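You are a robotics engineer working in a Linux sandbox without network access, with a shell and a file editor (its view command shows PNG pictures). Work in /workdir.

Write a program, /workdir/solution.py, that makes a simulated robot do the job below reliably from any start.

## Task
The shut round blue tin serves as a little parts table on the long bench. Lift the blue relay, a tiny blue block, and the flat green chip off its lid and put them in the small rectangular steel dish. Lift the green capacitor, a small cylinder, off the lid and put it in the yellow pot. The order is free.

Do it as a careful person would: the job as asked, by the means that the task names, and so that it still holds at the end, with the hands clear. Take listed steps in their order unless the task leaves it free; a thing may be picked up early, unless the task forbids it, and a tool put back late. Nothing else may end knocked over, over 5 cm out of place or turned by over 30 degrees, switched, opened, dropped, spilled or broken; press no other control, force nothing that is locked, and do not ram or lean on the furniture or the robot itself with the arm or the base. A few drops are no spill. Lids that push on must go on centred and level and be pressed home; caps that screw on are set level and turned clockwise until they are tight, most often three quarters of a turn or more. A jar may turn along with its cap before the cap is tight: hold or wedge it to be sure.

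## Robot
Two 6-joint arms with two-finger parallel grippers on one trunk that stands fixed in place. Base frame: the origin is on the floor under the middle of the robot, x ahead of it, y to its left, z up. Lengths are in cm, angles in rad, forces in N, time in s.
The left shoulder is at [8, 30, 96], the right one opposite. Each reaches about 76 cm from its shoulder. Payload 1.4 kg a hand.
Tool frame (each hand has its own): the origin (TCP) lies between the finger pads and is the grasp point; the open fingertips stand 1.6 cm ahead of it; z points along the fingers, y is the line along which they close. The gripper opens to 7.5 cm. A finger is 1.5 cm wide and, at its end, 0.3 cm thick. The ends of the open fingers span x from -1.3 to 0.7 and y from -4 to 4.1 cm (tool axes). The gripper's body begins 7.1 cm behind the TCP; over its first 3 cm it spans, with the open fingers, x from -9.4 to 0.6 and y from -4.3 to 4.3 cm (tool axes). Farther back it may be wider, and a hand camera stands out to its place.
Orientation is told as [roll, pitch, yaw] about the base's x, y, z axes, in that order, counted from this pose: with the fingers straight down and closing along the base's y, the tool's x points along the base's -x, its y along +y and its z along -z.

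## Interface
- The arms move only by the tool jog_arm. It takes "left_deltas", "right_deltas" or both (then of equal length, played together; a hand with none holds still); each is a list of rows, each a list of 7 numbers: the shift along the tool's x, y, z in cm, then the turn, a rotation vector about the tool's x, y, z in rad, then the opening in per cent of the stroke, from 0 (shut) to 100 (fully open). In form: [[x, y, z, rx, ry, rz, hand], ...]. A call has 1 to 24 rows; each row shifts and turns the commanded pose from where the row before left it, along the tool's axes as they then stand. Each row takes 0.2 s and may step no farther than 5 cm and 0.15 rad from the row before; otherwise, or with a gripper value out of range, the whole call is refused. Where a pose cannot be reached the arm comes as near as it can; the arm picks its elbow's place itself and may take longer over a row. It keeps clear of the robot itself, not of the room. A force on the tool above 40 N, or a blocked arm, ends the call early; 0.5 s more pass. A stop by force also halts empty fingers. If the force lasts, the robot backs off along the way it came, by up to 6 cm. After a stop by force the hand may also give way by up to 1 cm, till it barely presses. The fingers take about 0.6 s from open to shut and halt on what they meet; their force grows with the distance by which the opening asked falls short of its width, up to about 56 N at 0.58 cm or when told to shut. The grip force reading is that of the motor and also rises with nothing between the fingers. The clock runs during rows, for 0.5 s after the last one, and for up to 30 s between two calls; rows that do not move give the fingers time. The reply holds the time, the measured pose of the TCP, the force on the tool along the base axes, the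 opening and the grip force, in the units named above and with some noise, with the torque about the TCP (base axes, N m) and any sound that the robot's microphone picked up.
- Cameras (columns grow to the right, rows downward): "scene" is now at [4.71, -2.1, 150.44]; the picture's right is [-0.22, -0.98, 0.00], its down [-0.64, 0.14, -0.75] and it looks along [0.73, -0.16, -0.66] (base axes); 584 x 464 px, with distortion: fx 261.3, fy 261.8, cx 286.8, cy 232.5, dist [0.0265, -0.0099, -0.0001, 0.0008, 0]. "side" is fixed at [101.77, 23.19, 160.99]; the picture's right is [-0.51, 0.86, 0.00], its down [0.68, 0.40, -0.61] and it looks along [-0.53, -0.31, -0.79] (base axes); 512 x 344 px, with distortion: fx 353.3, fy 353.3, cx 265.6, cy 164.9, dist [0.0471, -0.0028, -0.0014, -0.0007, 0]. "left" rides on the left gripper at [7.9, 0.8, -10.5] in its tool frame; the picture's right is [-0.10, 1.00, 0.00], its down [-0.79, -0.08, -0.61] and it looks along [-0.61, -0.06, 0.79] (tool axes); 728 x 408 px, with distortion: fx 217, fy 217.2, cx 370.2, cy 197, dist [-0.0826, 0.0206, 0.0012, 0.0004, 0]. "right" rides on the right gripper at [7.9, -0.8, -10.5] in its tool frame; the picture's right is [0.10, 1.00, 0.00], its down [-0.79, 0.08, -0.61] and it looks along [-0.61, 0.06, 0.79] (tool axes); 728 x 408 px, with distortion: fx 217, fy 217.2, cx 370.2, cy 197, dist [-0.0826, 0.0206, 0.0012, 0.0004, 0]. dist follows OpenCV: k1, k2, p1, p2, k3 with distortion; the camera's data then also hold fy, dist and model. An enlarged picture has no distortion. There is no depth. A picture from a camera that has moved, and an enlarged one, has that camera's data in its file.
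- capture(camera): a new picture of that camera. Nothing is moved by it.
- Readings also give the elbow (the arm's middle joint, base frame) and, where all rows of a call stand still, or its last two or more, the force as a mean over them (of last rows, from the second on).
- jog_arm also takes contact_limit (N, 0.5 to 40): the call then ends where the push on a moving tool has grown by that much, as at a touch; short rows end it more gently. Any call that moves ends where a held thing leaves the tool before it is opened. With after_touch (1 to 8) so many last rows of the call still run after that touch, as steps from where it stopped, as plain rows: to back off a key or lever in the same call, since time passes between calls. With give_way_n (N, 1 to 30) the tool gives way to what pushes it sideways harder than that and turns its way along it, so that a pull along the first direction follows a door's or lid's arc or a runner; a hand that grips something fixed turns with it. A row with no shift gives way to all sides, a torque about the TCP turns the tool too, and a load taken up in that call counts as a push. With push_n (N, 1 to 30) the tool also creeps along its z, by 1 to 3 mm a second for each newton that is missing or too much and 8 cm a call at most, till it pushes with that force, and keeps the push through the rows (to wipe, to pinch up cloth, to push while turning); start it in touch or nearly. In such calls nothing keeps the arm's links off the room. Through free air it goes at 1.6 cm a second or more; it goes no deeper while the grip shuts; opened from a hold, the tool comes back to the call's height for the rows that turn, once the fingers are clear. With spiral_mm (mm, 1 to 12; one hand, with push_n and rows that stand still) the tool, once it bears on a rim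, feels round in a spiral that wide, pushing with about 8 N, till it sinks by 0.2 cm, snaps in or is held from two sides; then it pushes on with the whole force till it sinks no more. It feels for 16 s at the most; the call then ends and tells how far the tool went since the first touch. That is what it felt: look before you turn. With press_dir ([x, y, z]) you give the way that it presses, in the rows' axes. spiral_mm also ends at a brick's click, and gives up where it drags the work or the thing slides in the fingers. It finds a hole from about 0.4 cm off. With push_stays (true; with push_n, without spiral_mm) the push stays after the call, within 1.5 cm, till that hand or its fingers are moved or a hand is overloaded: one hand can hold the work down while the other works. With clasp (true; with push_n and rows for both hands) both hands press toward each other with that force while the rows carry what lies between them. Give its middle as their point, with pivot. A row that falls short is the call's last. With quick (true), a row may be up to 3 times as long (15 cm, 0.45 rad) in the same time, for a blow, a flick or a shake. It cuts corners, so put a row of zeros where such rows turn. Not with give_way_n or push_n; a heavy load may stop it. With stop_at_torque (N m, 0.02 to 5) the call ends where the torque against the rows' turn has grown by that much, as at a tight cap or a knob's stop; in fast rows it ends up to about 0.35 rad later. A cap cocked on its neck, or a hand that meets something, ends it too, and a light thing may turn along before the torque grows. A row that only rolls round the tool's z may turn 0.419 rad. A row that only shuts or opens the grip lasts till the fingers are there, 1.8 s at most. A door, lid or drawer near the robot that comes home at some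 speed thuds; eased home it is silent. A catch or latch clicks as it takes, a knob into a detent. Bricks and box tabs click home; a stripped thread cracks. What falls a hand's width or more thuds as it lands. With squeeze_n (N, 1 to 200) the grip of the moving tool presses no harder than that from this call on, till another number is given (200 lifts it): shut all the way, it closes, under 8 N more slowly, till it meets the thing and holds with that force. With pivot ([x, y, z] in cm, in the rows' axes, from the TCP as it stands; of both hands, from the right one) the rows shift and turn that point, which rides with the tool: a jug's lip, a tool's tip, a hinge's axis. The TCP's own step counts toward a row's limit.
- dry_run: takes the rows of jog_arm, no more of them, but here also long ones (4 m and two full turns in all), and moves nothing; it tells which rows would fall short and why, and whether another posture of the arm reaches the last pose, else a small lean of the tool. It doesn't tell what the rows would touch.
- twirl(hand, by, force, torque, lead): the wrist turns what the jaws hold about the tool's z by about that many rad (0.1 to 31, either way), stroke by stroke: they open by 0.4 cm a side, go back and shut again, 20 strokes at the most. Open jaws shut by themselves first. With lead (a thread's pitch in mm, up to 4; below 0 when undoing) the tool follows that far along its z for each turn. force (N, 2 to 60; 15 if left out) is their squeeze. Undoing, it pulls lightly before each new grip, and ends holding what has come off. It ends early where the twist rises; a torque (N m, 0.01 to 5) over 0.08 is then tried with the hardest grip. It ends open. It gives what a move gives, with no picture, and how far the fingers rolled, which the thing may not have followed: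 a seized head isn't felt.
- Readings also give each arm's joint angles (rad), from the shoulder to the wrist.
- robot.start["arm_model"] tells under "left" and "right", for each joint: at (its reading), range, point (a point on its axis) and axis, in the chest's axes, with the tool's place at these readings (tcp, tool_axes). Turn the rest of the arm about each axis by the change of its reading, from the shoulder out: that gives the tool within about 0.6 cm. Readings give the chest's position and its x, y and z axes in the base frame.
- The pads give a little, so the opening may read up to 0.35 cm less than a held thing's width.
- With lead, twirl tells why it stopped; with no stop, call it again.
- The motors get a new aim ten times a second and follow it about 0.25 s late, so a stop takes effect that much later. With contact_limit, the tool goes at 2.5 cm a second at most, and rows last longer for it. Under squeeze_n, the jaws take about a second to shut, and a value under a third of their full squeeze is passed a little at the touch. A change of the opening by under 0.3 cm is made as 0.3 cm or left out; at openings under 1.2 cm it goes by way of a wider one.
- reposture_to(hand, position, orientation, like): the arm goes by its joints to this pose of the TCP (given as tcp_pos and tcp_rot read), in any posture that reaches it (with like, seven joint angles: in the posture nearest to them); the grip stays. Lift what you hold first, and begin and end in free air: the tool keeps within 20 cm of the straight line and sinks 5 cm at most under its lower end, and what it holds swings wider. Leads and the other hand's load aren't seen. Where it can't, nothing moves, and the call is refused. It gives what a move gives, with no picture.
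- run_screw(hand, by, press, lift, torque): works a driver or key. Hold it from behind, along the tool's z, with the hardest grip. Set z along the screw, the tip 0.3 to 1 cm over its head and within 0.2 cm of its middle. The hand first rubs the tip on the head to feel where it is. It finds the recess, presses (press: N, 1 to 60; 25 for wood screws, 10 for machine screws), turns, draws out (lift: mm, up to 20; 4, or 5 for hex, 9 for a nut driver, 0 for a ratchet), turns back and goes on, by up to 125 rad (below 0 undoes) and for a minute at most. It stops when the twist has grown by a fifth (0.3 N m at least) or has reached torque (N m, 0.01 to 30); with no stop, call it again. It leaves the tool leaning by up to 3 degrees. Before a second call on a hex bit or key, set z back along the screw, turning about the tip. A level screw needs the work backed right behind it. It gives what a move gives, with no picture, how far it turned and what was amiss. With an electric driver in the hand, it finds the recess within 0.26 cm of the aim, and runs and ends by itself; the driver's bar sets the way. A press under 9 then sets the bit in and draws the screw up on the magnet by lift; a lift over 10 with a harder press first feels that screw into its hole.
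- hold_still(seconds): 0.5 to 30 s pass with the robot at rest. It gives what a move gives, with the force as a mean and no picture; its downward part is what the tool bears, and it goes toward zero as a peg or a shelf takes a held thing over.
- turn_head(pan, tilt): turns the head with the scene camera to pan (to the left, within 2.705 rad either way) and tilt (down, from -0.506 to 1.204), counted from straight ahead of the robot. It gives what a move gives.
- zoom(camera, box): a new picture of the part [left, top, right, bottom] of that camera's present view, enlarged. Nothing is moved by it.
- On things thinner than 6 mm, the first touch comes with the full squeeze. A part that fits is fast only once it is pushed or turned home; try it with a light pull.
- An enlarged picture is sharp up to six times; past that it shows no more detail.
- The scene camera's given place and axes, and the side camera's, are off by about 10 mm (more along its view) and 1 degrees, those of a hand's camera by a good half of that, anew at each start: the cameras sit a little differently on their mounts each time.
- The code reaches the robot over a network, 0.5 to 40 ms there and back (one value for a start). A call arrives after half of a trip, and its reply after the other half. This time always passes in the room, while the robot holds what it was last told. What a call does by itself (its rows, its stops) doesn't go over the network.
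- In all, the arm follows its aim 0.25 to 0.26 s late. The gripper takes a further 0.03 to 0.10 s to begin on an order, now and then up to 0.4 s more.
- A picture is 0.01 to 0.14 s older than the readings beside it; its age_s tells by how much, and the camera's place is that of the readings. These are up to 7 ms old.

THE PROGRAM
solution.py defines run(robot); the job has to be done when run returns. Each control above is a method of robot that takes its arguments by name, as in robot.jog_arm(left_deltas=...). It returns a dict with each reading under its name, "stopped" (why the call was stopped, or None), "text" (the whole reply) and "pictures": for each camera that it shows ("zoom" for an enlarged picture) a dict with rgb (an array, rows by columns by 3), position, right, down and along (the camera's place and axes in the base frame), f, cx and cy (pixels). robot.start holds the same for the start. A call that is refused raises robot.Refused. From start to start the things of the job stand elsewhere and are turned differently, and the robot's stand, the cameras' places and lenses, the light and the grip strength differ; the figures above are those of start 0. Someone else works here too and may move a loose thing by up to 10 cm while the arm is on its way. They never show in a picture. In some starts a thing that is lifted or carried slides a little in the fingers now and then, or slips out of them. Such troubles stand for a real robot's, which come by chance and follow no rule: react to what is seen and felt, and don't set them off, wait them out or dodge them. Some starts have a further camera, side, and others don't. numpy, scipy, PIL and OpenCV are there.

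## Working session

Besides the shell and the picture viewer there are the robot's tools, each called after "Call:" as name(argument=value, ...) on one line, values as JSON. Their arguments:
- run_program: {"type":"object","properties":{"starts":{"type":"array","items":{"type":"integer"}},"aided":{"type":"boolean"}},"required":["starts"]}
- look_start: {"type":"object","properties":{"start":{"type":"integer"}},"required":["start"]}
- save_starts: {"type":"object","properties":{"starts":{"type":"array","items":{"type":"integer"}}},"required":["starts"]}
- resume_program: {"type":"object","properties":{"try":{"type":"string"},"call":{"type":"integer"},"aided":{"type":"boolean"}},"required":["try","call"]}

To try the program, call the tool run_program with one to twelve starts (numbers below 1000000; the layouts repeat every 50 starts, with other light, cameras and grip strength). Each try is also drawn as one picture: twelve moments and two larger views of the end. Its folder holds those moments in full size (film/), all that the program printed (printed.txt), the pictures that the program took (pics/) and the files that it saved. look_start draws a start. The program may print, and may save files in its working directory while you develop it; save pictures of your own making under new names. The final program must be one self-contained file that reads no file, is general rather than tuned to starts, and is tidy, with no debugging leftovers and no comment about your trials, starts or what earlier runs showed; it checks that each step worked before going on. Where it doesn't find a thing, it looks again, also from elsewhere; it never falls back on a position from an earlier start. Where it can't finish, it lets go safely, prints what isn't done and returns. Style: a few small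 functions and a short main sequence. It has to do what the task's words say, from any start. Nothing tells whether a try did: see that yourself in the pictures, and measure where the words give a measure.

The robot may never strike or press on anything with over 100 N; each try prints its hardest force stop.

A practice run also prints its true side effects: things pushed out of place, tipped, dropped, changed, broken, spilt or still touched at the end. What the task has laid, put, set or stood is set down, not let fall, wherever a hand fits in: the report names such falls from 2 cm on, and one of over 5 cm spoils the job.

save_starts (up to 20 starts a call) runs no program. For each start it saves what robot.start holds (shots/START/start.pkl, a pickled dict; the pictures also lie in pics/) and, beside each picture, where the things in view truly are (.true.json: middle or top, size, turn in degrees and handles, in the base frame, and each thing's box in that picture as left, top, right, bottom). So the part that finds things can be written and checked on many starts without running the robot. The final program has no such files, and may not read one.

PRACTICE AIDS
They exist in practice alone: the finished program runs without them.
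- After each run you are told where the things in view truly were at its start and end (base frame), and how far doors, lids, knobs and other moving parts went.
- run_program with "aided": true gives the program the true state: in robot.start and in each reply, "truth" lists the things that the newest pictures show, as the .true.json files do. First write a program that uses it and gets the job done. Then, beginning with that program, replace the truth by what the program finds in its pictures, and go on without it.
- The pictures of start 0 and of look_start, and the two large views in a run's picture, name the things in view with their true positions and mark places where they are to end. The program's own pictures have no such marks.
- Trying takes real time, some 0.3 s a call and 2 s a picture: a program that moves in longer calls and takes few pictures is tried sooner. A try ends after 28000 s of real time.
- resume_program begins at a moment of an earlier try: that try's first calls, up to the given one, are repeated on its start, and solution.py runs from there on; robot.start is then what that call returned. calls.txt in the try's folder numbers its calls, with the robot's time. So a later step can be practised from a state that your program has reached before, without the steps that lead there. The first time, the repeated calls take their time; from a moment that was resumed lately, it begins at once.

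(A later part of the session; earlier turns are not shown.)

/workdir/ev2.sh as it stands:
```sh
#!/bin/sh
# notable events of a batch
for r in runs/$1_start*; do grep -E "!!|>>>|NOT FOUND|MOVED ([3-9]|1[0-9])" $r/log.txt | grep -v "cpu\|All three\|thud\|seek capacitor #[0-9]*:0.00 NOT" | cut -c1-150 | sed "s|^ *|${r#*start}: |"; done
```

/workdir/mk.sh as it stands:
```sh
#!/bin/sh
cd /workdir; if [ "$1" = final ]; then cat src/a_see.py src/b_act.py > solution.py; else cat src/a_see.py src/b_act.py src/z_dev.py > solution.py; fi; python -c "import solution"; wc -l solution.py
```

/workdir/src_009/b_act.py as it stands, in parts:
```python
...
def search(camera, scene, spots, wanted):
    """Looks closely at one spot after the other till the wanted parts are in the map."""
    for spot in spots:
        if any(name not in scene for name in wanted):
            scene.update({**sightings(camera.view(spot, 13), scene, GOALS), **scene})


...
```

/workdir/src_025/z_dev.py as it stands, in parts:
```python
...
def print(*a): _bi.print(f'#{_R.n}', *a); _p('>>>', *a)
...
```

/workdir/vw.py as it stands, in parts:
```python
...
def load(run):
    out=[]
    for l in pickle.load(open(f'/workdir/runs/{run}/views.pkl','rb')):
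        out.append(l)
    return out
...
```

Call:
run_program(starts=[261,262,258,259,260,280,281,282,284,285,286,287], aided=true)

```text
start 261: the program ran to its end; ended at 151 s after 163 calls; force stops 0; side effects: none; picture: runs/027_start261/film.png
truly, at the start (base frame, cm): bulged capacitor middle [50.9, -8.9, 88.2], turned 180.0 degrees; yellow pot middle [66.3, -20.5, 83.0], turned -159.0 degrees; relay middle [48.7, -1.0, 87.8], turned -180.0 degrees; screw dish middle [53.4, 12.8, 78.9], turned -22.0 degrees; memory chip middle [55.0, 2.8, 87.3], turned -180.0 degrees; lid middle [55.0, -4.0, 86.8], turned -180.0 degrees; biscuit tin middle [55.0, -4.0, 82.2], turned -180.0 degrees; power board middle [74.0, -53.0, 81.3], turned -87.0 degrees
truly, at the end (base frame, cm): bulged capacitor middle [65.5, -19.8, 79.2], turned -98.0 degrees; yellow pot middle [66.3, -20.6, 83.0], turned -159.0 degrees; relay middle [55.7, 12.6, 79.3], turned 175.0 degrees; screw dish middle [53.7, 12.7, 78.9], turned -22.0 degrees; memory chip middle [52.7, 13.3, 78.7], turned 176.0 degrees; lid middle [55.1, -4.1, 86.8], turned -180.0 degrees; biscuit tin middle [55.1, -4.1, 82.2], turned -180.0 degrees
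#163 All three parts are in place.
#163 cpu 19 s

start 262: the program ran to its end; ended at 145 s after 148 calls; force stops 0; side effects: none; picture: runs/027_start262/film.png
truly, at the start (base frame, cm): bulged capacitor middle [40.9, -3.9, 88.2], turned 180.0 degrees; yellow pot middle [62.5, -14.0, 83.0], turned -44.0 degrees; relay middle [38.7, 4.0, 87.8], turned -180.0 degrees; screw dish middle [40.2, 24.3, 78.9], turned -110.0 degrees; memory chip middle [45.0, 7.8, 87.3], turned -180.0 degrees; lid middle [45.0, 1.0, 86.8], turned -180.0 degrees; biscuit tin middle [45.0, 1.0, 82.2], turned -180.0 degrees; power board middle [64.0, -48.0, 81.3], turned -87.0 degrees; timing board middle [53.0, -66.0, 80.6], turned -85.0 degrees; television chassis middle [62.0, -66.0, 81.5], turned -90.0 degrees
truly, at the end (base frame, cm): bulged capacitor middle [62.8, -14.6, 79.2], turned -167.0 degrees; yellow pot middle [63.0, -14.1, 83.0], turned -43.0 degrees; relay middle [41.1, 26.6, 79.3], turned 162.0 degrees; screw dish middle [40.7, 24.3, 78.9], turned -111.0 degrees; memory chip middle [40.3, 22.7, 78.7], turned 162.0 degrees; lid middle [45.0, 1.0, 86.8], turned 180.0 degrees; power board middle [64.0, -48.0, 81.3], turned -87.0 degrees; biscuit tin middle [45.0, 1.0, 82.2], turned 180.0 degrees; timing board middle [53.0, -66.0, 80.6], turned -85.0 degrees
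#148 All three parts are in place.
#148 cpu 19 s

start 258: the program ran to its end; ended at 156 s after 171 calls; force stops 0; side effects: none; picture: runs/027_start258/film.png
truly, at the start (base frame, cm): bulged capacitor middle [50.9, -8.9, 88.2], turned 180.0 degrees; yellow pot middle [71.5, -24.2, 83.0], turned -139.0 degrees; relay middle [48.7, -1.0, 87.8], turned -180.0 degrees; screw dish middle [55.8, 12.4, 78.9], turned 89.0 degrees; memory chip middle [55.0, 2.8, 87.3], turned -180.0 degrees; lid middle [55.0, -4.0, 86.8], turned -180.0 degrees; biscuit tin middle [55.0, -4.0, 82.2], turned -180.0 degrees; power board middle [74.0, -53.0, 81.3], turned -87.0 degrees
truly, at the end (base frame, cm): bulged capacitor middle [71.3, -23.6, 79.2], turned -127.0 degrees; yellow pot middle [71.7, -24.1, 83.0], turned -139.0 degrees; relay middle [55.9, 14.5, 79.3], turned 177.0 degrees; screw dish middle [56.0, 12.4, 78.9], turned 89.0 degrees; memory chip middle [56.5, 10.7, 78.7], turned 168.0 degrees; lid middle [55.0, -4.0, 86.8], turned 180.0 degrees; biscuit tin middle [55.0, -4.0, 82.2], turned 180.0 degrees
#171 All three parts are in place.
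#171 cpu 21 s

start 259: the program ran to its end; ended at 146 s after 155 calls; force stops 0; side effects: none; picture: runs/027_start259/film.png
truly, at the start (base frame, cm): bulged capacitor middle [50.9, -3.9, 88.2], turned 180.0 degrees; yellow pot middle [55.3, -24.5, 83.0], turned 1.0 degrees; relay middle [48.7, 4.0, 87.8], turned -180.0 degrees; screw dish middle [49.5, 23.9, 78.9], turned 153.0 degrees; memory chip middle [55.0, 7.8, 87.3], turned -180.0 degrees; lid middle [55.0, 1.0, 86.8], turned -180.0 degrees; biscuit tin middle [55.0, 1.0, 82.2], turned -180.0 degrees; power board middle [74.0, -48.0, 81.3], turned -87.0 degrees; timing board middle [63.0, -66.0, 80.6], turned -85.0 degrees
truly, at the end (base frame, cm): bulged capacitor middle [55.7, -24.3, 79.2], turned 58.0 degrees; yellow pot middle [55.3, -24.5, 83.0], turned 1.0 degrees; relay middle [51.8, 22.8, 79.3], turned 157.0 degrees; screw dish middle [49.9, 23.9, 78.9], turned 153.0 degrees; memory chip middle [49.3, 25.1, 78.7], turned 167.0 degrees; lid middle [55.0, 1.0, 86.8], turned 180.0 degrees
#155 All three parts are in place.
#155 cpu 19 s

start 260: the program ran to its end; ended at 144 s after 148 calls; force stops 0; side effects: none; picture: runs/027_start260/film.png
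truly, at the start (base frame, cm): bulged capacitor middle [45.9, -8.9, 88.2], turned 180.0 degrees; yellow pot middle [60.8, -21.8, 83.0], turned 59.0 degrees; relay middle [43.7, -1.0, 87.8], turned -180.0 degrees; screw dish middle [46.1, 17.5, 78.9], turned -112.0 degrees; memory chip middle [50.0, 2.8, 87.3], turned -180.0 degrees; lid middle [50.0, -4.0, 86.8], turned -180.0 degrees; biscuit tin middle [50.0, -4.0, 82.2], turned -180.0 degrees; power board middle [69.0, -53.0, 81.3], turned -87.0 degrees
truly, at the end (base frame, cm): bulged capacitor middle [61.2, -21.1, 79.2], turned 179.0 degrees; yellow pot middle [61.2, -21.7, 83.0], turned 59.0 degrees; relay middle [44.4, 15.1, 79.3], turned -124.0 degrees; screw dish middle [46.1, 17.5, 78.9], turned -112.0 degrees; memory chip middle [47.2, 19.0, 78.7], turned 177.0 degrees; lid middle [50.0, -4.0, 86.8], turned 180.0 degrees; biscuit tin middle [50.0, -4.0, 82.2], turned 180.0 degrees
#148 All three parts are in place.
#148 cpu 18 s

start 280: the program ran to its end; ended at 145 s after 154 calls; force stops 0; side effects: none; picture: runs/027_start280/film.png
truly, at the start (base frame, cm): bulged capacitor middle [50.9, -3.9, 88.2], turned 180.0 degrees; yellow pot middle [51.8, -21.3, 83.0], turned 51.0 degrees; relay middle [48.7, 4.0, 87.8], turned -180.0 degrees; screw dish middle [64.6, 21.1, 78.9], turned -55.0 degrees; memory chip middle [55.0, 7.8, 87.3], turned -180.0 degrees; lid middle [55.0, 1.0, 86.8], turned -180.0 degrees; biscuit tin middle [55.0, 1.0, 82.2], turned -180.0 degrees; power board middle [74.0, -48.0, 81.3], turned -87.0 degrees; timing board middle [63.0, -66.0, 80.6], turned -85.0 degrees
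truly, at the end (base frame, cm): bulged capacitor middle [51.5, -20.2, 79.2], turned -131.0 degrees; yellow pot middle [51.8, -21.4, 83.0], turned 51.0 degrees; relay middle [62.7, 21.9, 79.3], turned -161.0 degrees; screw dish middle [64.9, 21.1, 78.9], turned -55.0 degrees; memory chip middle [66.4, 19.7, 78.7], turned 180.0 degrees; lid middle [55.1, 1.0, 86.8], turned 180.0 degrees
#154 All three parts are in place.
#154 cpu 17 s

start 281: the program ran to its end; ended at 143 s after 154 calls; force stops 0; side effects: none; picture: runs/027_start281/film.png
truly, at the start (base frame, cm): bulged capacitor middle [45.9, -3.9, 88.2], turned 180.0 degrees; yellow pot middle [68.4, -22.3, 83.0], turned -111.0 degrees; relay middle [43.7, 4.0, 87.8], turned -180.0 degrees; screw dish middle [59.0, 23.4, 78.9], turned 77.0 degrees; memory chip middle [50.0, 7.8, 87.3], turned -180.0 degrees; lid middle [50.0, 1.0, 86.8], turned -180.0 degrees; biscuit tin middle [50.0, 1.0, 82.2], turned -180.0 degrees; power board middle [69.0, -48.0, 81.3], turned -87.0 degrees; timing board middle [58.0, -66.0, 80.6], turned -85.0 degrees
truly, at the end (base frame, cm): bulged capacitor middle [69.8, -22.4, 79.2], turned -125.0 degrees; yellow pot middle [68.8, -22.2, 83.0], turned -110.0 degrees; relay middle [58.2, 26.0, 79.3], turned -143.0 degrees; screw dish middle [59.0, 23.4, 78.9], turned 77.0 degrees; memory chip middle [59.1, 21.8, 78.7], turned 168.0 degrees; lid middle [50.0, 1.0, 86.8], turned 180.0 degrees; biscuit tin middle [50.0, 1.0, 82.2], turned 180.0 degrees; power board middle [69.0, -48.0, 81.3], turned -87.0 degrees
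#154 All three parts are in place.
#154 cpu 19 s

start 282: the program ran to its end; ended at 148 s after 154 calls; force stops 0; side effects: none; picture: runs/027_start282/film.png
truly, at the start (base frame, cm): bulged capacitor middle [45.9, 1.1, 88.2], turned 180.0 degrees; yellow pot middle [68.0, -16.6, 83.0], turned 133.0 degrees; relay middle [43.7, 9.0, 87.8], turned -180.0 degrees; screw dish middle [43.9, 26.4, 78.9], turned 109.0 degrees; memory chip middle [50.0, 12.8, 87.3], turned -180.0 degrees; lid middle [50.0, 6.0, 86.8], turned -180.0 degrees; biscuit tin middle [50.0, 6.0, 82.2], turned -180.0 degrees; power board middle [69.0, -43.0, 81.3], turned -87.0 degrees; timing board middle [58.0, -61.0, 80.6], turned -85.0 degrees; television chassis middle [67.0, -61.0, 81.5], turned -90.0 degrees
truly, at the end (base frame, cm): bulged capacitor middle [67.2, -16.7, 79.8], turned 178.0 degrees; yellow pot middle [68.5, -16.5, 83.0], turned 134.0 degrees; relay middle [42.7, 28.9, 79.3], turned -163.0 degrees; screw dish middle [44.0, 26.6, 78.9], turned 109.0 degrees; memory chip middle [44.7, 25.0, 78.7], turned -168.0 degrees; lid middle [50.0, 6.0, 86.8], turned 180.0 degrees; biscuit tin middle [50.0, 6.0, 82.2], turned 180.0 degrees; timing board middle [58.0, -61.0, 80.6], turned -85.0 degrees; power board middle [69.0, -43.0, 81.3], turned -87.0 degrees
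#154 All three parts are in place.
#154 cpu 19 s

start 284: the program ran to its end; ended at 148 s after 153 calls; force stops 0; side effects: none; picture: runs/027_start284/film.png
truly, at the start (base frame, cm): bulged capacitor middle [50.9, -3.9, 88.2], turned 180.0 degrees; yellow pot middle [66.3, -23.2, 83.0], turned -43.0 degrees; relay middle [48.7, 4.0, 87.8], turned -180.0 degrees; screw dish middle [49.7, 22.4, 78.9], turned 114.0 degrees; memory chip middle [55.0, 7.8, 87.3], turned -180.0 degrees; lid middle [55.0, 1.0, 86.8], turned -180.0 degrees; biscuit tin middle [55.0, 1.0, 82.2], turned -180.0 degrees; power board middle [74.0, -48.0, 81.3], turned -87.0 degrees; timing board middle [63.0, -66.0, 80.6], turned -85.0 degrees
truly, at the end (base frame, cm): bulged capacitor middle [67.0, -22.0, 79.8], turned -158.0 degrees; yellow pot middle [66.9, -23.3, 83.0], turned -42.0 degrees; relay middle [47.8, 24.0, 79.3], turned 125.0 degrees; screw dish middle [49.8, 22.4, 78.9], turned 114.0 degrees; memory chip middle [50.7, 21.0, 78.7], turned -174.0 degrees; lid middle [55.0, 1.0, 86.8], turned 180.0 degrees
#153 All three parts are in place.
#153 cpu 19 s

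start 285: the program ran to its end; ended at 146 s after 159 calls; force stops 0; side effects: none; picture: runs/027_start285/film.png
truly, at the start (base frame, cm): bulged capacitor middle [50.9, -3.9, 88.2], turned 180.0 degrees; yellow pot middle [52.5, -20.1, 83.0], turned 174.0 degrees; relay middle [48.7, 4.0, 87.8], turned -180.0 degrees; screw dish middle [57.7, 21.3, 78.9], turned 90.0 degrees; memory chip middle [55.0, 7.8, 87.3], turned -180.0 degrees; lid middle [55.0, 1.0, 86.8], turned -180.0 degrees; biscuit tin middle [55.0, 1.0, 82.2], turned -180.0 degrees; power board middle [74.0, -48.0, 81.3], turned -87.0 degrees; timing board middle [63.0, -66.0, 80.6], turned -85.0 degrees
truly, at the end (base frame, cm): bulged capacitor middle [51.4, -19.9, 79.2], turned 155.0 degrees; yellow pot middle [52.4, -20.0, 83.0], turned 174.0 degrees; relay middle [57.1, 19.2, 79.3], turned -178.0 degrees; screw dish middle [57.7, 21.3, 78.9], turned 90.0 degrees; memory chip middle [58.0, 23.0, 78.7], turned -178.0 degrees; lid middle [55.0, 1.0, 86.8], turned 180.0 degrees
#159 All three parts are in place.
#159 cpu 19 s

start 286: the program ran to its end; ended at 144 s after 149 calls; force stops 0; side effects: none; picture: runs/027_start286/film.png
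truly, at the start (base frame, cm): bulged capacitor middle [45.9, -3.9, 88.2], turned 180.0 degrees; yellow pot middle [49.8, -23.6, 83.0], turned -155.0 degrees; relay middle [43.7, 4.0, 87.8], turned -180.0 degrees; screw dish middle [50.6, 21.7, 78.9], turned 16.0 degrees; memory chip middle [50.0, 7.8, 87.3], turned -180.0 degrees; lid middle [50.0, 1.0, 86.8], turned -180.0 degrees; biscuit tin middle [50.0, 1.0, 82.2], turned -180.0 degrees; power board middle [69.0, -48.0, 81.3], turned -87.0 degrees; timing board middle [58.0, -66.0, 80.6], turned -85.0 degrees
truly, at the end (base frame, cm): bulged capacitor middle [50.1, -24.2, 79.2], turned -148.0 degrees; yellow pot middle [49.7, -23.5, 83.0], turned -155.0 degrees; relay middle [52.4, 22.4, 79.3], turned -173.0 degrees; screw dish middle [50.7, 21.9, 78.9], turned 16.0 degrees; memory chip middle [48.7, 21.3, 78.7], turned -173.0 degrees; lid middle [50.0, 1.0, 86.8], turned 180.0 degrees; biscuit tin middle [50.0, 1.0, 82.2], turned 180.0 degrees; power board middle [69.0, -48.0, 81.3], turned -87.0 degrees
#149 All three parts are in place.
#149 cpu 18 s

start 287: the program ran to its end; ended at 168 s after 184 calls; force stops 0; side effects: none; picture: runs/027_start287/film.png
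truly, at the start (base frame, cm): bulged capacitor middle [50.9, -3.9, 88.2], turned 180.0 degrees; yellow pot middle [73.5, -17.5, 83.0], turned -28.0 degrees; relay middle [48.7, 4.0, 87.8], turned -180.0 degrees; screw dish middle [64.9, 25.7, 78.9], turned -121.0 degrees; memory chip middle [55.0, 7.8, 87.3], turned -180.0 degrees; lid middle [55.0, 1.0, 86.8], turned -180.0 degrees; biscuit tin middle [55.0, 1.0, 82.2], turned -180.0 degrees; power board middle [74.0, -48.0, 81.3], turned -87.0 degrees; timing board middle [63.0, -66.0, 80.6], turned -85.0 degrees
truly, at the end (base frame, cm): bulged capacitor middle [74.7, -18.3, 79.2], turned 24.0 degrees; yellow pot middle [74.2, -17.5, 83.0], turned -28.0 degrees; relay middle [62.6, 24.0, 79.3], turned 135.0 degrees; screw dish middle [65.2, 25.7, 78.9], turned -121.0 degrees; memory chip middle [66.5, 26.8, 78.7], turned -177.0 degrees; lid middle [55.1, 1.0, 86.8], turned 180.0 degrees
#184 All three parts are in place.
#184 cpu 20 s
```

```bash
cd /workdir && ./ev2.sh 027; grep -E "home_in|lower|grip|plan|TRUTH|>>>" runs/027_start287/log.txt | cut -c1-170
```

```text
258: seek chip #31:0.94 foot [59.71 -2.16 88.74] dz -0.03 yaw 4 h 0.9 MOVED 5.6
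258: seek relay #37:0.12 #38:0.08 #39:0.18 #40:0.00 #41:0.15 NOT FOUND
258: seek relay #45:0.23 #46:0.18 #47:0.15 #48:0.00 #49:0.15 NOT FOUND
258: seek chip  NOT FOUND
261: seek capacitor #123:0.29 #124:0.95 foot [59.83 -8.83 86.8 ] dz 0.17 yaw 0 h 2.8 MOVED 8.8
280: seek capacitor #71:0.90 foot [55.98 -8.14 85.88] dz 0.11 yaw -0 h 2.8 MOVED 5.9
281: seek relay #74:0.86 #75:0.87 #76:0.67 #77:0.66 #78:0.32 foot [48.92 11.1  87.76] dz -0.07 yaw 18 h 1.95 MOVED 8.5
285: seek chip #31:0.98 foot [53.44  7.9  86.41] dz 0.08 yaw 2 h 0.9 MOVED 3.1
287: seek dish #53:0.83 foot [60.44 24.3  76.12] dz -0.29 yaw 66 h 1.8 MOVED 3.2
287: seek chip #77:0.92 foot [65.25 24.77 76.44] dz 0.03 yaw 2 h 0.9 MOVED 3.1
287: seek dish #101:0.94 foot [60.48 25.34 76.16] dz -0.25 yaw 67 h 1.8 MOVED 3.7
287: seek chip #102:0.65 #103:0.64 NOT FOUND
287: seek chip #107:0.75 foot [62.5 26.6 76.5] dz 0.08 yaw 10 h 0.9 MOVED 3.3
287: seek dish #127:0.98 foot [63.99 23.63 76.22] dz -0.20 yaw 58 h 1.8 MOVED 3.5
287: seek chip #129:0.94 foot [65.38 24.76 76.43] dz 0.01 yaw 3 h 0.9 MOVED 3.8
287: seek relay #130:0.79 #131:0.80 #132:0.16 #133:0.13 #134:0.15 foot [61.84 21.93 76.36] dz -0.06 yaw 135 h 1.95 MOVED 3.5
287: seek capacitor #138:0.00 #139:0.10 NOT FOUND
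287: seek capacitor #142:0.35 #143:0.95 foot [58.3  -3.94 85.4 ] dz 0.19 yaw -0 h 2.8 MOVED 8.4
287: seek capacitor  NOT FOUND
 home_in left chip
      plan [53.59  6.12 85.12] head -0 tilt 26 open 4.2 room 1.00 slack 4.1 (0.1s)
      plan [52.71  5.99 85.07] head 8 tilt 30 open 4.2 room 1.00 slack 4.6 (0.1s)
      plan [52.64  5.93 85.11] head 8 tilt 34 open 4.2 room 1.00 slack 5.4 (0.1s)
      plan [52.62  5.94 85.08] head 8 tilt 34 open 4.2 room 1.00 slack 5.4 (0.1s)
   #40 grip 4.20 -> gap 4.20 force 0.0 tip moved [ 0.05  0.09 -0.01]
      lower #47: 2.17/0.75 1.18/0.26 0.61/0.67 0.16/0.72 0.07/1.13 0.05/1.61 0.11/0.56 end [ 0.15 -0.09  0.11] Fmax 5.8
   #50 grip 0.00 -> gap 2.13 force 14.8 tip moved [-0.23  0.07  0.01]
 home_in left dish
      plan [64.44 24.97 76.87] head 10 tilt 38 open 2.9 room 1.02 slack 3.0 (0.4s)
      TRUTH #51 memory chip [55.0, 7.8, 87.3] -> [59.4, 25.6, 93.0] yaw -178.0 tilt 4
      plan [61.12 25.78 76.61] head 10 tilt 38 open 2.9 room 0.98 slack 4.4 (0.4s)
      TRUTH #54 memory chip [59.4, 25.6, 93.0] -> [65.1, 27.8, 85.1] yaw -178.0 tilt 5
      plan [62.2  24.87 76.05] head 10 tilt 42 open 2.9 room 1.02 slack 5.0 (0.4s)
      TRUTH #57 memory chip [65.1, 27.8, 85.1] -> [66.3, 27.4, 84.8] yaw -178.0 tilt 9
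      plan [62.23 24.4  75.91] head 10 tilt 42 open 2.9 room 1.02 slack 4.9 (0.4s)
      TRUTH #60 memory chip [66.3, 27.4, 84.8] -> [66.2, 26.9, 83.7] yaw -178.0 tilt 9
      TRUTH #61 memory chip [66.2, 26.9, 83.7] -> [66.1, 26.8, 82.6] yaw -178.0 tilt 9
      TRUTH #62 memory chip [66.1, 26.8, 82.6] -> [66.2, 26.8, 81.3] yaw -178.0 tilt 9
      TRUTH #63 memory chip [66.2, 26.8, 81.3] -> [66.2, 26.8, 80.1] yaw -178.0 tilt 9
      TRUTH #64 memory chip [66.2, 26.8, 80.1] -> [66.2, 26.8, 79.2] yaw -178.0 tilt 9
      TRUTH #65 memory chip [66.2, 26.8, 79.2] -> [66.4, 26.8, 79.0] yaw -178.0 tilt 9
      TRUTH #67 screw dish [64.9, 25.7, 78.9] -> [65.2, 25.7, 78.9] yaw -122.0 tilt 0
      TRUTH #67 memory chip [66.4, 26.8, 79.0] -> [66.8, 26.8, 78.9] yaw -177.0 tilt 6
      TRUTH #68 memory chip [66.8, 26.8, 78.9] -> [66.4, 26.8, 78.9] yaw -177.0 tilt 5
      lower #68: 4.84/1.03 3.71/1.10 2.44/1.03 1.23/1.02 0.31/1.13 0.08/1.41 0.02/1.84 -0.13/2.20 -0.06/0.57 end [ 0.26 -0.05 -0.06] Fmax 4.2
   #69 grip 2.93 -> gap 2.91 force 0.1 tip moved [-0.19  0.06 -0.15]
 home_in left relay
      plan [47.76  2.37 85.05] head -0 tilt 30 open 3.5 room 1.00 slack 5.0 (0.1s)
      plan [47.3   1.38 84.95] head 7 tilt 26 open 3.5 room 1.00 slack 5.1 (0.1s)
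      plan [47.48  1.25 84.94] head 8 tilt 26 open 3.5 room 1.00 slack 4.9 (0.1s)
   #88 grip 3.55 -> gap 3.51 force 0.0 tip moved [ 0.07  0.13 -0.03]
      lower #95: 3.19/0.88 1.99/0.88 0.83/0.92 0.32/1.04 0.27/1.49 0.27/1.99 0.32/0.55 end [ 0.03 -0.03  0.32] Fmax 7.2
   #98 grip 0.00 -> gap 1.59 force 8.1 tip moved [-0.15 -0.    0.01]
 home_in left dish
      plan [61.57 22.4  77.16] head -40 tilt 38 open 2.4 room 0.84 slack 4.5 (0.3s)
      TRUTH #99 relay [48.7, 4.0, 87.8] -> [57.9, 30.2, 95.3] yaw 132.0 tilt 20
      plan [59.74 23.97 77.  ] head -40 tilt 42 open 2.4 room 1.27 slack 3.4 (0.4s)
      TRUTH #104 relay [57.9, 30.2, 95.3] -> [64.1, 26.1, 85.2] yaw 133.0 tilt 22
      plan [59.21 24.   77.15] head -40 tilt 42 open 2.4 room 0.79 slack 3.3 (0.4s)
      TRUTH #109 relay [64.1, 26.1, 85.2] -> [63.3, 24.6, 85.3] yaw 134.0 tilt 20
      plan [59.09 24.02 77.08] head -40 tilt 42 open 2.4 room 0.78 slack 3.5 (0.4s)
      TRUTH #113 relay [63.3, 24.6, 85.3] -> [63.0, 24.4, 83.1] yaw 133.0 tilt 20
      TRUTH #118 relay [63.0, 24.4, 83.1] -> [63.1, 24.3, 79.6] yaw 133.0 tilt 20
      lower #120: 3.85/0.54 3.41/1.30 2.71/1.10 1.64/1.23 0.32/1.11 -0.07/1.22 -0.10/1.69 -0.17/2.11 -0.09/0.58 end [ 0.31 -0.15 -0.09] Fmax 3.5
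      TRUTH #121 relay [63.1, 24.3, 79.6] -> [63.1, 24.3, 79.3] yaw 133.0 tilt 0
   #121 grip 2.39 -> gap 2.37 force 0.1 tip moved [-0.61  0.13 -0.2 ]
      TRUTH #122 relay [63.1, 24.3, 79.3] -> [62.6, 24.0, 79.3] yaw 135.0 tilt 0
 home_in right capacitor
      plan [49.58 -5.5  85.12] head -10 tilt 22 open 3.5 room 1.01 slack 5.0 (0.2s)
      TRUTH #136 bulged capacitor [50.9, -3.9, 88.2] -> [57.0, -3.0, 88.3] yaw -166.0 tilt 0
      TRUTH #138 bulged capacitor [57.0, -3.0, 88.3] -> [59.9, -2.3, 88.3] yaw -163.0 tilt 4
      plan [58.18 -3.94 85.4 ] head -0 tilt 42 open 3.5 room 1.00 slack 3.7 (0.1s)
      plan [58.4  -4.08 85.4 ] head 0 tilt 46 open 3.5 room 0.99 slack 4.8 (0.1s)
      plan [57.99 -4.21 85.13] head 30 tilt 42 open 3.5 room 0.99 slack 5.2 (0.1s)
      plan [58.37 -4.25 85.37] head 30 tilt 42 open 3.5 room 1.00 slack 4.7 (0.1s)
   #153 grip 3.50 -> gap 3.51 force 0.0 tip moved [0.01 0.   0.02]
      lower #162: 3.59/0.48 3.24/0.63 2.47/1.06 0.64/0.43 0.55/0.84 -0.02/0.78 -0.01/1.29 -0.01/1.78 0.03/0.54 end [0.13 0.09 0.03] Fmax 3.5
   #164 grip 0.00 -> gap 1.53 force 12.4 tip moved [-0.39 -0.04  0.01]
 home_in right pot
      plan [ 72.65 -19.44  86.87] head 30 tilt 66 open 2.3 room 1.35 slack 3.9 (0.1s)
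      TRUTH #165 bulged capacitor [59.9, -2.3, 88.3] -> [64.2, -22.8, 93.6] yaw -165.0 tilt 6
      plan [ 73.25 -19.17  86.72] head 20 tilt 62 open 2.3 room 1.41 slack 3.8 (0.1s)
      TRUTH #168 bulged capacitor [64.2, -22.8, 93.6] -> [74.1, -17.6, 93.8] yaw -176.0 tilt 18
      plan [ 73.32 -19.27  86.98] head 20 tilt 62 open 2.3 room 1.41 slack 3.7 (0.1s)
      lower #173: 2.86/1.13 1.56/1.03 0.09/0.76 end [-0.    0.05  0.09] Fmax 2.6
      TRUTH #174 bulged capacitor [74.1, -17.6, 93.8] -> [74.6, -18.3, 79.2] yaw 24.0 tilt 89
      TRUTH #174 yellow pot [73.5, -17.5, 83.0] -> [74.2, -17.5, 83.0] yaw -28.0 tilt 0
   #174 grip 2.33 -> gap 2.31 force 0.1 tip moved [-0.01 -0.08  0.03]
>>> All three parts are in place.
>>> cpu 20 s
```

```bash
cd /workdir && cat t21.py | head -60; python -m pyflakes solution.py 2>&1 | head
```

```text
# Monte-Carlo: both parts into a far dish, capacitor into a far pot
exec(open('t17.py').read().split("OFF=")[0])
OFF={'relay':(-6.3,3),'chip':(0,6.8),'capacitor':(-4.1,-4.9)}
def job(a):
    seed,x=a;rg=np.random.default_rng(seed); tin=np.array([x,rg.choice([1,-4,-4,-9]),78.])
    sc={'tin':Thing(FORMS['tin'][0],tin,0.)}
    while True:
        sc['dish']=Thing(FORMS['dish'][0],tin+(rg.uniform(8,14),rg.uniform(14,24),0),rg.uniform(0,3))
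        if sc['dish'].beside(tin)>11.5: break
    sc['pot']=Thing(FORMS['pot'][0],tin+(rg.uniform(14,20),rg.uniform(-26,-14),0),0.)
    for n in OFF: sc[n]=Thing(FORMS[n][0],ground(sc,tin+(*OFF[n],0)),0.)
    out={}
    for n,h in (('chip',H[0]),('relay',H[0]),('capacitor',H[1])):
        h.load=NOTHING;p=plan_grasp(h,sc,n)
        if p is None: out[n]='nograsp';continue
        part=sc.pop(n);l,w,ht=part.form.size
        h.load=(part.placed(block(l,w,0,ht))-p.tip)@p.axes;h.reply[h.name+'_finger_gap']=w
        q=plan_release(h,sc,GOALS[n]);h.load,load=NOTHING,h.load
        if q is None: out[n]='none';continue
        out[n]=round(np.degrees(tilt_of(q.axes)))
        if n!='capacitor': sc[n]=Thing(part.form,ground(sc,q.tip+q.axes@load.mean(0)),np.arctan2(q.axes[1,2],q.axes[0,2]))
    return out,sc['dish'].foot[:2].round(1),sc['pot'].foot[:2].round(1)
import collections
for x in map(float,sys.argv[2:]):
    with Pool(2) as P: res=P.map(job,[(s,x) for s in range(int(sys.argv[1]))])
    print('tin x',x)
    for n in OFF:
        print(' ',n,sorted(collections.Counter(str(r[0][n]) for r in res).items()),*[r[2 if n=='capacitor' else 1] for r in res if isinstance(r[0][n],str)][:8])
python3.13: No module named pyflakes
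```

```bash
cd /workdir && python - <<'E'
import glob,re,collections,json
# all layouts seen so far: tin / dish / pot positions
L={}
for f in glob.glob('shots/*/pics/*scene*.true.json'):
    s=int(f.split('/')[1]); 
    try: T=json.load(open(f))
    except Exception as e: continue
    T=T if isinstance(T,list) else T.get('things',T)
    d={t['name']:t['centre'] for t in T}
    if 'biscuit tin' in d and 'yellow pot' in d and 'screw dish' in d: L[s%50]=(d['biscuit tin'][:2],d['screw dish'][:2],d['yellow pot'][:2])
for k in sorted(L): print(k,L[k])
E
time python t21.py 40 65
```

```text
0 ([55.0, 1.0], [67.1, 19.5], [67.0, -23.4])
1 ([55.0, 1.0], [64.6, 24.6], [63.9, -16.5])
2 ([50.0, -4.0], [48.4, 14.0], [68.2, -23.1])
3 ([55.0, -4.0], [61.6, 20.3], [71.9, -25.1])
4 ([55.0, -4.0], [68.3, 19.4], [74.3, -22.7])
5 ([55.0, 1.0], [60.9, 22.6], [72.3, -13.1])
6 ([55.0, -4.0], [63.1, 20.2], [71.1, -21.3])
7 ([50.0, 1.0], [52.8, 17.3], [60.2, -24.3])
8 ([55.0, -4.0], [55.8, 12.4], [71.5, -24.2])
9 ([55.0, 1.0], [49.5, 23.9], [55.3, -24.5])
10 ([50.0, -4.0], [46.1, 17.5], [60.8, -21.8])
11 ([55.0, -4.0], [53.4, 12.8], [66.3, -20.5])
12 ([45.0, 1.0], [40.2, 24.3], [62.5, -14.0])
13 ([55.0, 1.0], [55.7, 24.6], [52.4, -24.7])
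14 ([55.0, 1.0], [61.2, 23.1], [64.3, -19.7])
15 ([55.0, 1.0], [50.8, 23.6], [49.7, -16.4])
16 ([55.0, 1.0], [49.1, 20.5], [50.3, -22.4])
17 ([55.0, -4.0], [52.9, 14.4], [71.0, -24.4])
18 ([55.0, 1.0], [64.9, 23.0], [74.2, -23.6])
19 ([55.0, 1.0], [63.2, 23.3], [73.3, -24.4])
20 ([55.0, 1.0], [57.9, 22.7], [63.8, -17.8])
21 ([50.0, 1.0], [62.5, 20.2], [62.7, -17.1])
22 ([55.0, -4.0], [61.3, 13.5], [58.1, -27.3])
23 ([50.0, 1.0], [51.8, 23.2], [56.3, -17.8])
24 ([55.0, 1.0], [50.6, 22.0], [58.5, -23.4])
25 ([55.0, -4.0], [58.0, 15.5], [54.5, -29.7])
26 ([55.0, 1.0], [61.3, 22.9], [66.3, -21.0])
27 ([50.0, -4.0], [52.9, 19.3], [57.5, -21.4])
28 ([55.0, 1.0], [63.9, 17.1], [67.4, -24.9])
29 ([55.0, 1.0], [63.5, 18.7], [68.9, -17.0])
tin x 65.0
  relay [('50', 1), ('54', 18), ('58', 3), ('none', 18)] [77.9 14.1] [78.7 11.4] [77.8 15.2] [78.4 12.8] [78.9 13.2] [78.7 11.9] [78.1 13.1] [77.9  8.4]
  chip [('50', 4), ('54', 14), ('none', 22)] [77.9 14.1] [78.7 11.4] [77.8 15.2] [75.1 13.7] [78.4 12.8] [78.9 13.2] [78.7 11.9] [78.1 13.1]
  capacitor [('74', 5), ('78', 5), ('82', 5), ('none', 25)] [ 83.4 -28.5] [ 82.6 -26.3] [ 82.6 -25.5] [ 84.9 -22.4] [ 84.2 -25.3] [ 83.3 -19. ] [ 82.1 -33.4] [ 82.8 -18.4]
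real	0m21.860s
user	0m39.046s
sys	0m2.229s
```

```bash
cd /workdir && ./mk.sh final && cp solution.py final_b.py && rm -rf src_027 && cp -r src src_027 && python - <<'E'
import ast,re,collections
s=open('solution.py').read(); t=ast.parse(s)
defs=set()
for n in ast.walk(t):
    if isinstance(n,(ast.FunctionDef,ast.ClassDef)): defs.add(n.name)
    if isinstance(n,ast.Name) and isinstance(n.ctx,ast.Store): defs.add(n.id)
    if isinstance(n,ast.Attribute) and isinstance(n.ctx,ast.Store): defs.add(n.attr)
    if isinstance(n,ast.arg): defs.add(n.arg)
    if isinstance(n,ast.alias): defs.add(n.asname or n.name)
uses=collections.Counter()
for n in ast.walk(t):
    if isinstance(n,ast.Name) and isinstance(n.ctx,ast.Load): uses[n.id]+=1
    if isinstance(n,ast.Attribute) and isinstance(n.ctx,ast.Load): uses[n.attr]+=1
print('unused:',[d for d in defs if not uses[d]])
print('longest functions:',sorted([(n.end_lineno-n.lineno+1,n.name) for n in ast.walk(t) if isinstance(n,ast.FunctionDef)])[-6:])
print(max(map(len,s.splitlines())), [l for l in s.splitlines() if re.search(r'open\(|truth|pickle|debug|trial',l)])
E
```

```text
788 solution.py
unused: ['run', '_']
longest functions: [(20, 'pick'), (20, 'plan_release'), (21, 'calibrate'), (23, 'fit'), (25, 'home_in'), (26, 'clues')]
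100 []
```

Call:
run_program(starts=[40,41,42,43,44,45,46,47,48,49])

```text
start 40: the program ran to its end; ended at 148 s after 152 calls; force stops 0; side effects: none; picture: runs/028_start40/film.png
truly, at the start (base frame, cm): bulged capacitor middle [50.9, -3.9, 88.2], turned 180.0 degrees; yellow pot middle [49.5, -15.9, 83.0], turned -17.0 degrees; relay middle [48.7, 4.0, 87.8], turned -180.0 degrees; screw dish middle [65.0, 21.4, 78.9], turned -37.0 degrees; memory chip middle [55.0, 7.8, 87.3], turned -180.0 degrees; lid middle [55.0, 1.0, 86.8], turned -180.0 degrees; biscuit tin middle [55.0, 1.0, 82.2], turned -180.0 degrees; power board middle [74.0, -48.0, 81.3], turned -87.0 degrees; timing board middle [63.0, -66.0, 80.6], turned -85.0 degrees
truly, at the end (base frame, cm): bulged capacitor middle [49.2, -15.9, 79.2], turned -178.0 degrees; yellow pot middle [49.6, -15.9, 83.0], turned -18.0 degrees; relay middle [63.3, 22.7, 79.3], turned 152.0 degrees; screw dish middle [65.2, 21.3, 78.9], turned -37.0 degrees; memory chip middle [67.0, 20.5, 78.7], turned -179.0 degrees; lid middle [55.0, 1.0, 86.8], turned 180.0 degrees
All three parts are in place.

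start 41: the program ran to its end; ended at 177 s after 183 calls; force stops 0; side effects: none; picture: runs/028_start41/film.png
truly, at the start (base frame, cm): bulged capacitor middle [50.9, -3.9, 88.2], turned 180.0 degrees; yellow pot middle [62.1, -22.4, 83.0], turned -171.0 degrees; relay middle [48.7, 4.0, 87.8], turned -180.0 degrees; screw dish middle [65.2, 20.7, 78.9], turned 104.0 degrees; memory chip middle [55.0, 7.8, 87.3], turned -180.0 degrees; lid middle [55.0, 1.0, 86.8], turned -180.0 degrees; biscuit tin middle [55.0, 1.0, 82.2], turned -180.0 degrees; power board middle [74.0, -48.0, 81.3], turned -87.0 degrees; timing board middle [63.0, -66.0, 80.6], turned -85.0 degrees
truly, at the end (base frame, cm): bulged capacitor middle [63.0, -21.5, 79.2], turned -81.0 degrees; yellow pot middle [62.4, -22.4, 83.0], turned -171.0 degrees; relay middle [64.1, 22.7, 79.9], turned 104.0 degrees; screw dish middle [65.8, 20.6, 78.9], turned 102.0 degrees; memory chip middle [66.6, 19.1, 78.7], turned 177.0 degrees; lid middle [55.0, 1.0, 86.8], turned 180.0 degrees
Trouble: it slipped out of the fingers
All three parts are in place.

start 42: the program ran to its end; ended at 148 s after 154 calls; force stops 0; side effects: none; picture: runs/028_start42/film.png
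truly, at the start (base frame, cm): bulged capacitor middle [50.9, -3.9, 88.2], turned 180.0 degrees; yellow pot middle [61.9, -16.1, 83.0], turned -75.0 degrees; relay middle [48.7, 4.0, 87.8], turned -180.0 degrees; screw dish middle [56.1, 22.8, 78.9], turned -21.0 degrees; memory chip middle [55.0, 7.8, 87.3], turned -180.0 degrees; lid middle [55.0, 1.0, 86.8], turned -180.0 degrees; biscuit tin middle [55.0, 1.0, 82.2], turned -180.0 degrees; power board middle [74.0, -48.0, 81.3], turned -87.0 degrees; timing board middle [63.0, -66.0, 80.6], turned -85.0 degrees
truly, at the end (base frame, cm): bulged capacitor middle [62.3, -16.7, 79.2], turned 18.0 degrees; yellow pot middle [62.1, -16.2, 83.0], turned -75.0 degrees; relay middle [58.3, 22.2, 79.3], turned 164.0 degrees; screw dish middle [56.3, 22.8, 78.9], turned -21.0 degrees; memory chip middle [55.2, 23.4, 78.7], turned -179.0 degrees; lid middle [55.0, 1.0, 86.8], turned 180.0 degrees
All three parts are in place.

start 43: the program ran to its end; ended at 159 s after 160 calls; force stops 0; side effects: none; picture: runs/028_start43/film.png
truly, at the start (base frame, cm): bulged capacitor middle [45.9, -8.9, 88.2], turned 180.0 degrees; yellow pot middle [46.2, -25.3, 83.0], turned 69.0 degrees; relay middle [43.7, -1.0, 87.8], turned -180.0 degrees; screw dish middle [51.7, 16.5, 78.9], turned -30.0 degrees; memory chip middle [50.0, 2.8, 87.3], turned -180.0 degrees; lid middle [50.0, -4.0, 86.8], turned -180.0 degrees; biscuit tin middle [50.0, -4.0, 82.2], turned -180.0 degrees; power board middle [69.0, -53.0, 81.3], turned -87.0 degrees
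truly, at the end (base frame, cm): bulged capacitor middle [45.6, -26.7, 79.2], turned -107.0 degrees; yellow pot middle [46.0, -25.2, 83.0], turned 68.0 degrees; relay middle [52.7, 14.9, 79.3], turned 100.0 degrees; screw dish middle [51.9, 16.4, 78.9], turned -31.0 degrees; memory chip middle [51.4, 17.6, 78.7], turned -176.0 degrees; lid middle [50.0, -4.0, 86.8], turned 180.0 degrees; biscuit tin middle [50.0, -4.0, 82.2], turned 180.0 degrees
All three parts are in place.

start 44: the program ran to its end; ended at 145 s after 153 calls; force stops 0; side effects: none; picture: runs/028_start44/film.png
truly, at the start (base frame, cm): bulged capacitor middle [45.9, -3.9, 88.2], turned 180.0 degrees; yellow pot middle [66.8, -22.8, 83.0], turned -84.0 degrees; relay middle [43.7, 4.0, 87.8], turned -180.0 degrees; screw dish middle [52.5, 24.6, 78.9], turned -51.0 degrees; memory chip middle [50.0, 7.8, 87.3], turned -180.0 degrees; lid middle [50.0, 1.0, 86.8], turned -180.0 degrees; biscuit tin middle [50.0, 1.0, 82.2], turned -180.0 degrees; power board middle [69.0, -48.0, 81.3], turned -87.0 degrees; timing board middle [58.0, -66.0, 80.6], turned -85.0 degrees
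truly, at the end (base frame, cm): bulged capacitor middle [66.3, -22.6, 79.2], turned 158.0 degrees; yellow pot middle [67.3, -22.7, 83.0], turned -83.0 degrees; relay middle [50.7, 26.3, 79.3], turned 131.0 degrees; screw dish middle [52.6, 24.6, 78.9], turned -51.0 degrees; memory chip middle [53.9, 23.3, 78.7], turned 179.0 degrees; lid middle [50.0, 1.0, 86.8], turned 180.0 degrees; biscuit tin middle [50.0, 1.0, 82.2], turned 180.0 degrees; power board middle [69.0, -48.0, 81.3], turned -87.0 degrees
All three parts are in place.

start 45: the program ran to its end; ended at 151 s after 162 calls; force stops 0; side effects: none; picture: runs/028_start45/film.png
truly, at the start (base frame, cm): bulged capacitor middle [50.9, -3.9, 88.2], turned 180.0 degrees; yellow pot middle [54.9, -19.7, 83.0], turned 81.0 degrees; relay middle [48.7, 4.0, 87.8], turned -180.0 degrees; screw dish middle [68.4, 22.7, 78.9], turned 60.0 degrees; memory chip middle [55.0, 7.8, 87.3], turned -180.0 degrees; lid middle [55.0, 1.0, 86.8], turned -180.0 degrees; biscuit tin middle [55.0, 1.0, 82.2], turned -180.0 degrees; power board middle [74.0, -48.0, 81.3], turned -87.0 degrees; timing board middle [63.0, -66.0, 80.6], turned -85.0 degrees
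truly, at the end (base frame, cm): bulged capacitor middle [55.1, -19.2, 79.2], turned 135.0 degrees; yellow pot middle [54.7, -19.6, 83.0], turned 81.0 degrees; relay middle [67.1, 20.5, 79.3], turned 152.0 degrees; screw dish middle [68.6, 22.7, 78.9], turned 60.0 degrees; memory chip middle [69.6, 24.2, 78.7], turned 179.0 degrees; lid middle [55.0, 1.0, 86.8], turned 180.0 degrees
All three parts are in place.

start 46: the program ran to its end; ended at 142 s after 151 calls; force stops 0; side effects: none; picture: runs/028_start46/film.png
truly, at the start (base frame, cm): bulged capacitor middle [50.9, -3.9, 88.2], turned 180.0 degrees; yellow pot middle [66.3, -24.6, 83.0], turned 165.0 degrees; relay middle [48.7, 4.0, 87.8], turned -180.0 degrees; screw dish middle [52.9, 22.8, 78.9], turned -87.0 degrees; memory chip middle [55.0, 7.8, 87.3], turned -180.0 degrees; lid middle [55.0, 1.0, 86.8], turned -180.0 degrees; biscuit tin middle [55.0, 1.0, 82.2], turned -180.0 degrees; power board middle [74.0, -48.0, 81.3], turned -87.0 degrees; timing board middle [63.0, -66.0, 80.6], turned -85.0 degrees
truly, at the end (base frame, cm): bulged capacitor middle [68.1, -24.1, 79.2], turned 95.0 degrees; yellow pot middle [67.0, -24.6, 83.0], turned 167.0 degrees; relay middle [52.6, 25.1, 79.3], turned -170.0 degrees; screw dish middle [53.1, 22.8, 78.9], turned -87.0 degrees; memory chip middle [53.6, 21.3, 78.7], turned 179.0 degrees; lid middle [55.0, 1.0, 86.8], turned 180.0 degrees
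All three parts are in place.

start 47: the program ran to its end; ended at 190 s after 202 calls; force stops 0; side effects: none; picture: runs/028_start47/film.png
truly, at the start (base frame, cm): bulged capacitor middle [55.9, -8.9, 88.2], turned 180.0 degrees; yellow pot middle [55.2, -26.6, 83.0], turned -79.0 degrees; relay middle [53.7, -1.0, 87.8], turned -180.0 degrees; screw dish middle [73.7, 14.1, 78.9], turned 1.0 degrees; memory chip middle [60.0, 2.8, 87.3], turned -180.0 degrees; lid middle [60.0, -4.0, 86.8], turned -180.0 degrees; biscuit tin middle [60.0, -4.0, 82.2], turned -180.0 degrees
truly, at the end (base frame, cm): bulged capacitor middle [55.1, -25.4, 79.2], turned 95.0 degrees; yellow pot middle [55.2, -26.6, 83.0], turned -79.0 degrees; relay middle [75.5, 15.3, 79.3], turned 166.0 degrees; screw dish middle [73.9, 14.1, 78.9], turned 1.0 degrees; memory chip middle [72.7, 13.7, 78.7], turned 177.0 degrees; lid middle [60.3, -4.1, 86.8], turned -180.0 degrees
All three parts are in place.

start 48: the program ran to its end; ended at 149 s after 155 calls; force stops 0; side effects: none; picture: runs/028_start48/film.png
truly, at the start (base frame, cm): bulged capacitor middle [50.9, -3.9, 88.2], turned 180.0 degrees; yellow pot middle [71.4, -12.4, 83.0], turned -85.0 degrees; relay middle [48.7, 4.0, 87.8], turned -180.0 degrees; screw dish middle [53.0, 21.7, 78.9], turned 84.0 degrees; memory chip middle [55.0, 7.8, 87.3], turned -180.0 degrees; lid middle [55.0, 1.0, 86.8], turned -180.0 degrees; biscuit tin middle [55.0, 1.0, 82.2], turned -180.0 degrees; power board middle [74.0, -48.0, 81.3], turned -87.0 degrees; timing board middle [63.0, -66.0, 80.6], turned -85.0 degrees
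truly, at the end (base frame, cm): bulged capacitor middle [71.8, -13.3, 79.2], turned -84.0 degrees; yellow pot middle [71.6, -12.4, 83.0], turned -84.0 degrees; relay middle [52.9, 24.0, 79.3], turned -180.0 degrees; screw dish middle [53.2, 21.7, 78.9], turned 84.0 degrees; memory chip middle [53.4, 20.1, 78.7], turned 180.0 degrees; lid middle [55.0, 1.0, 86.8], turned 180.0 degrees
All three parts are in place.

start 49: the program ran to its end; ended at 142 s after 153 calls; force stops 0; side effects: none; picture: runs/028_start49/film.png
truly, at the start (base frame, cm): bulged capacitor middle [45.9, -8.9, 88.2], turned 180.0 degrees; yellow pot middle [58.3, -20.9, 83.0], turned 74.0 degrees; relay middle [43.7, -1.0, 87.8], turned -180.0 degrees; screw dish middle [47.5, 18.4, 78.9], turned -173.0 degrees; memory chip middle [50.0, 2.8, 87.3], turned -180.0 degrees; lid middle [50.0, -4.0, 86.8], turned -180.0 degrees; biscuit tin middle [50.0, -4.0, 82.2], turned -180.0 degrees; power board middle [69.0, -53.0, 81.3], turned -87.0 degrees
truly, at the end (base frame, cm): bulged capacitor middle [58.8, -19.5, 79.2], turned 74.0 degrees; yellow pot middle [58.6, -20.9, 83.0], turned 74.0 degrees; relay middle [49.4, 18.8, 79.3], turned 180.0 degrees; screw dish middle [47.7, 18.4, 78.9], turned -173.0 degrees; memory chip middle [46.4, 18.2, 78.7], turned -178.0 degrees; lid middle [50.0, -4.0, 86.8], turned 180.0 degrees; biscuit tin middle [50.0, -4.0, 82.2], turned -180.0 degrees
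All three parts are in place.
```

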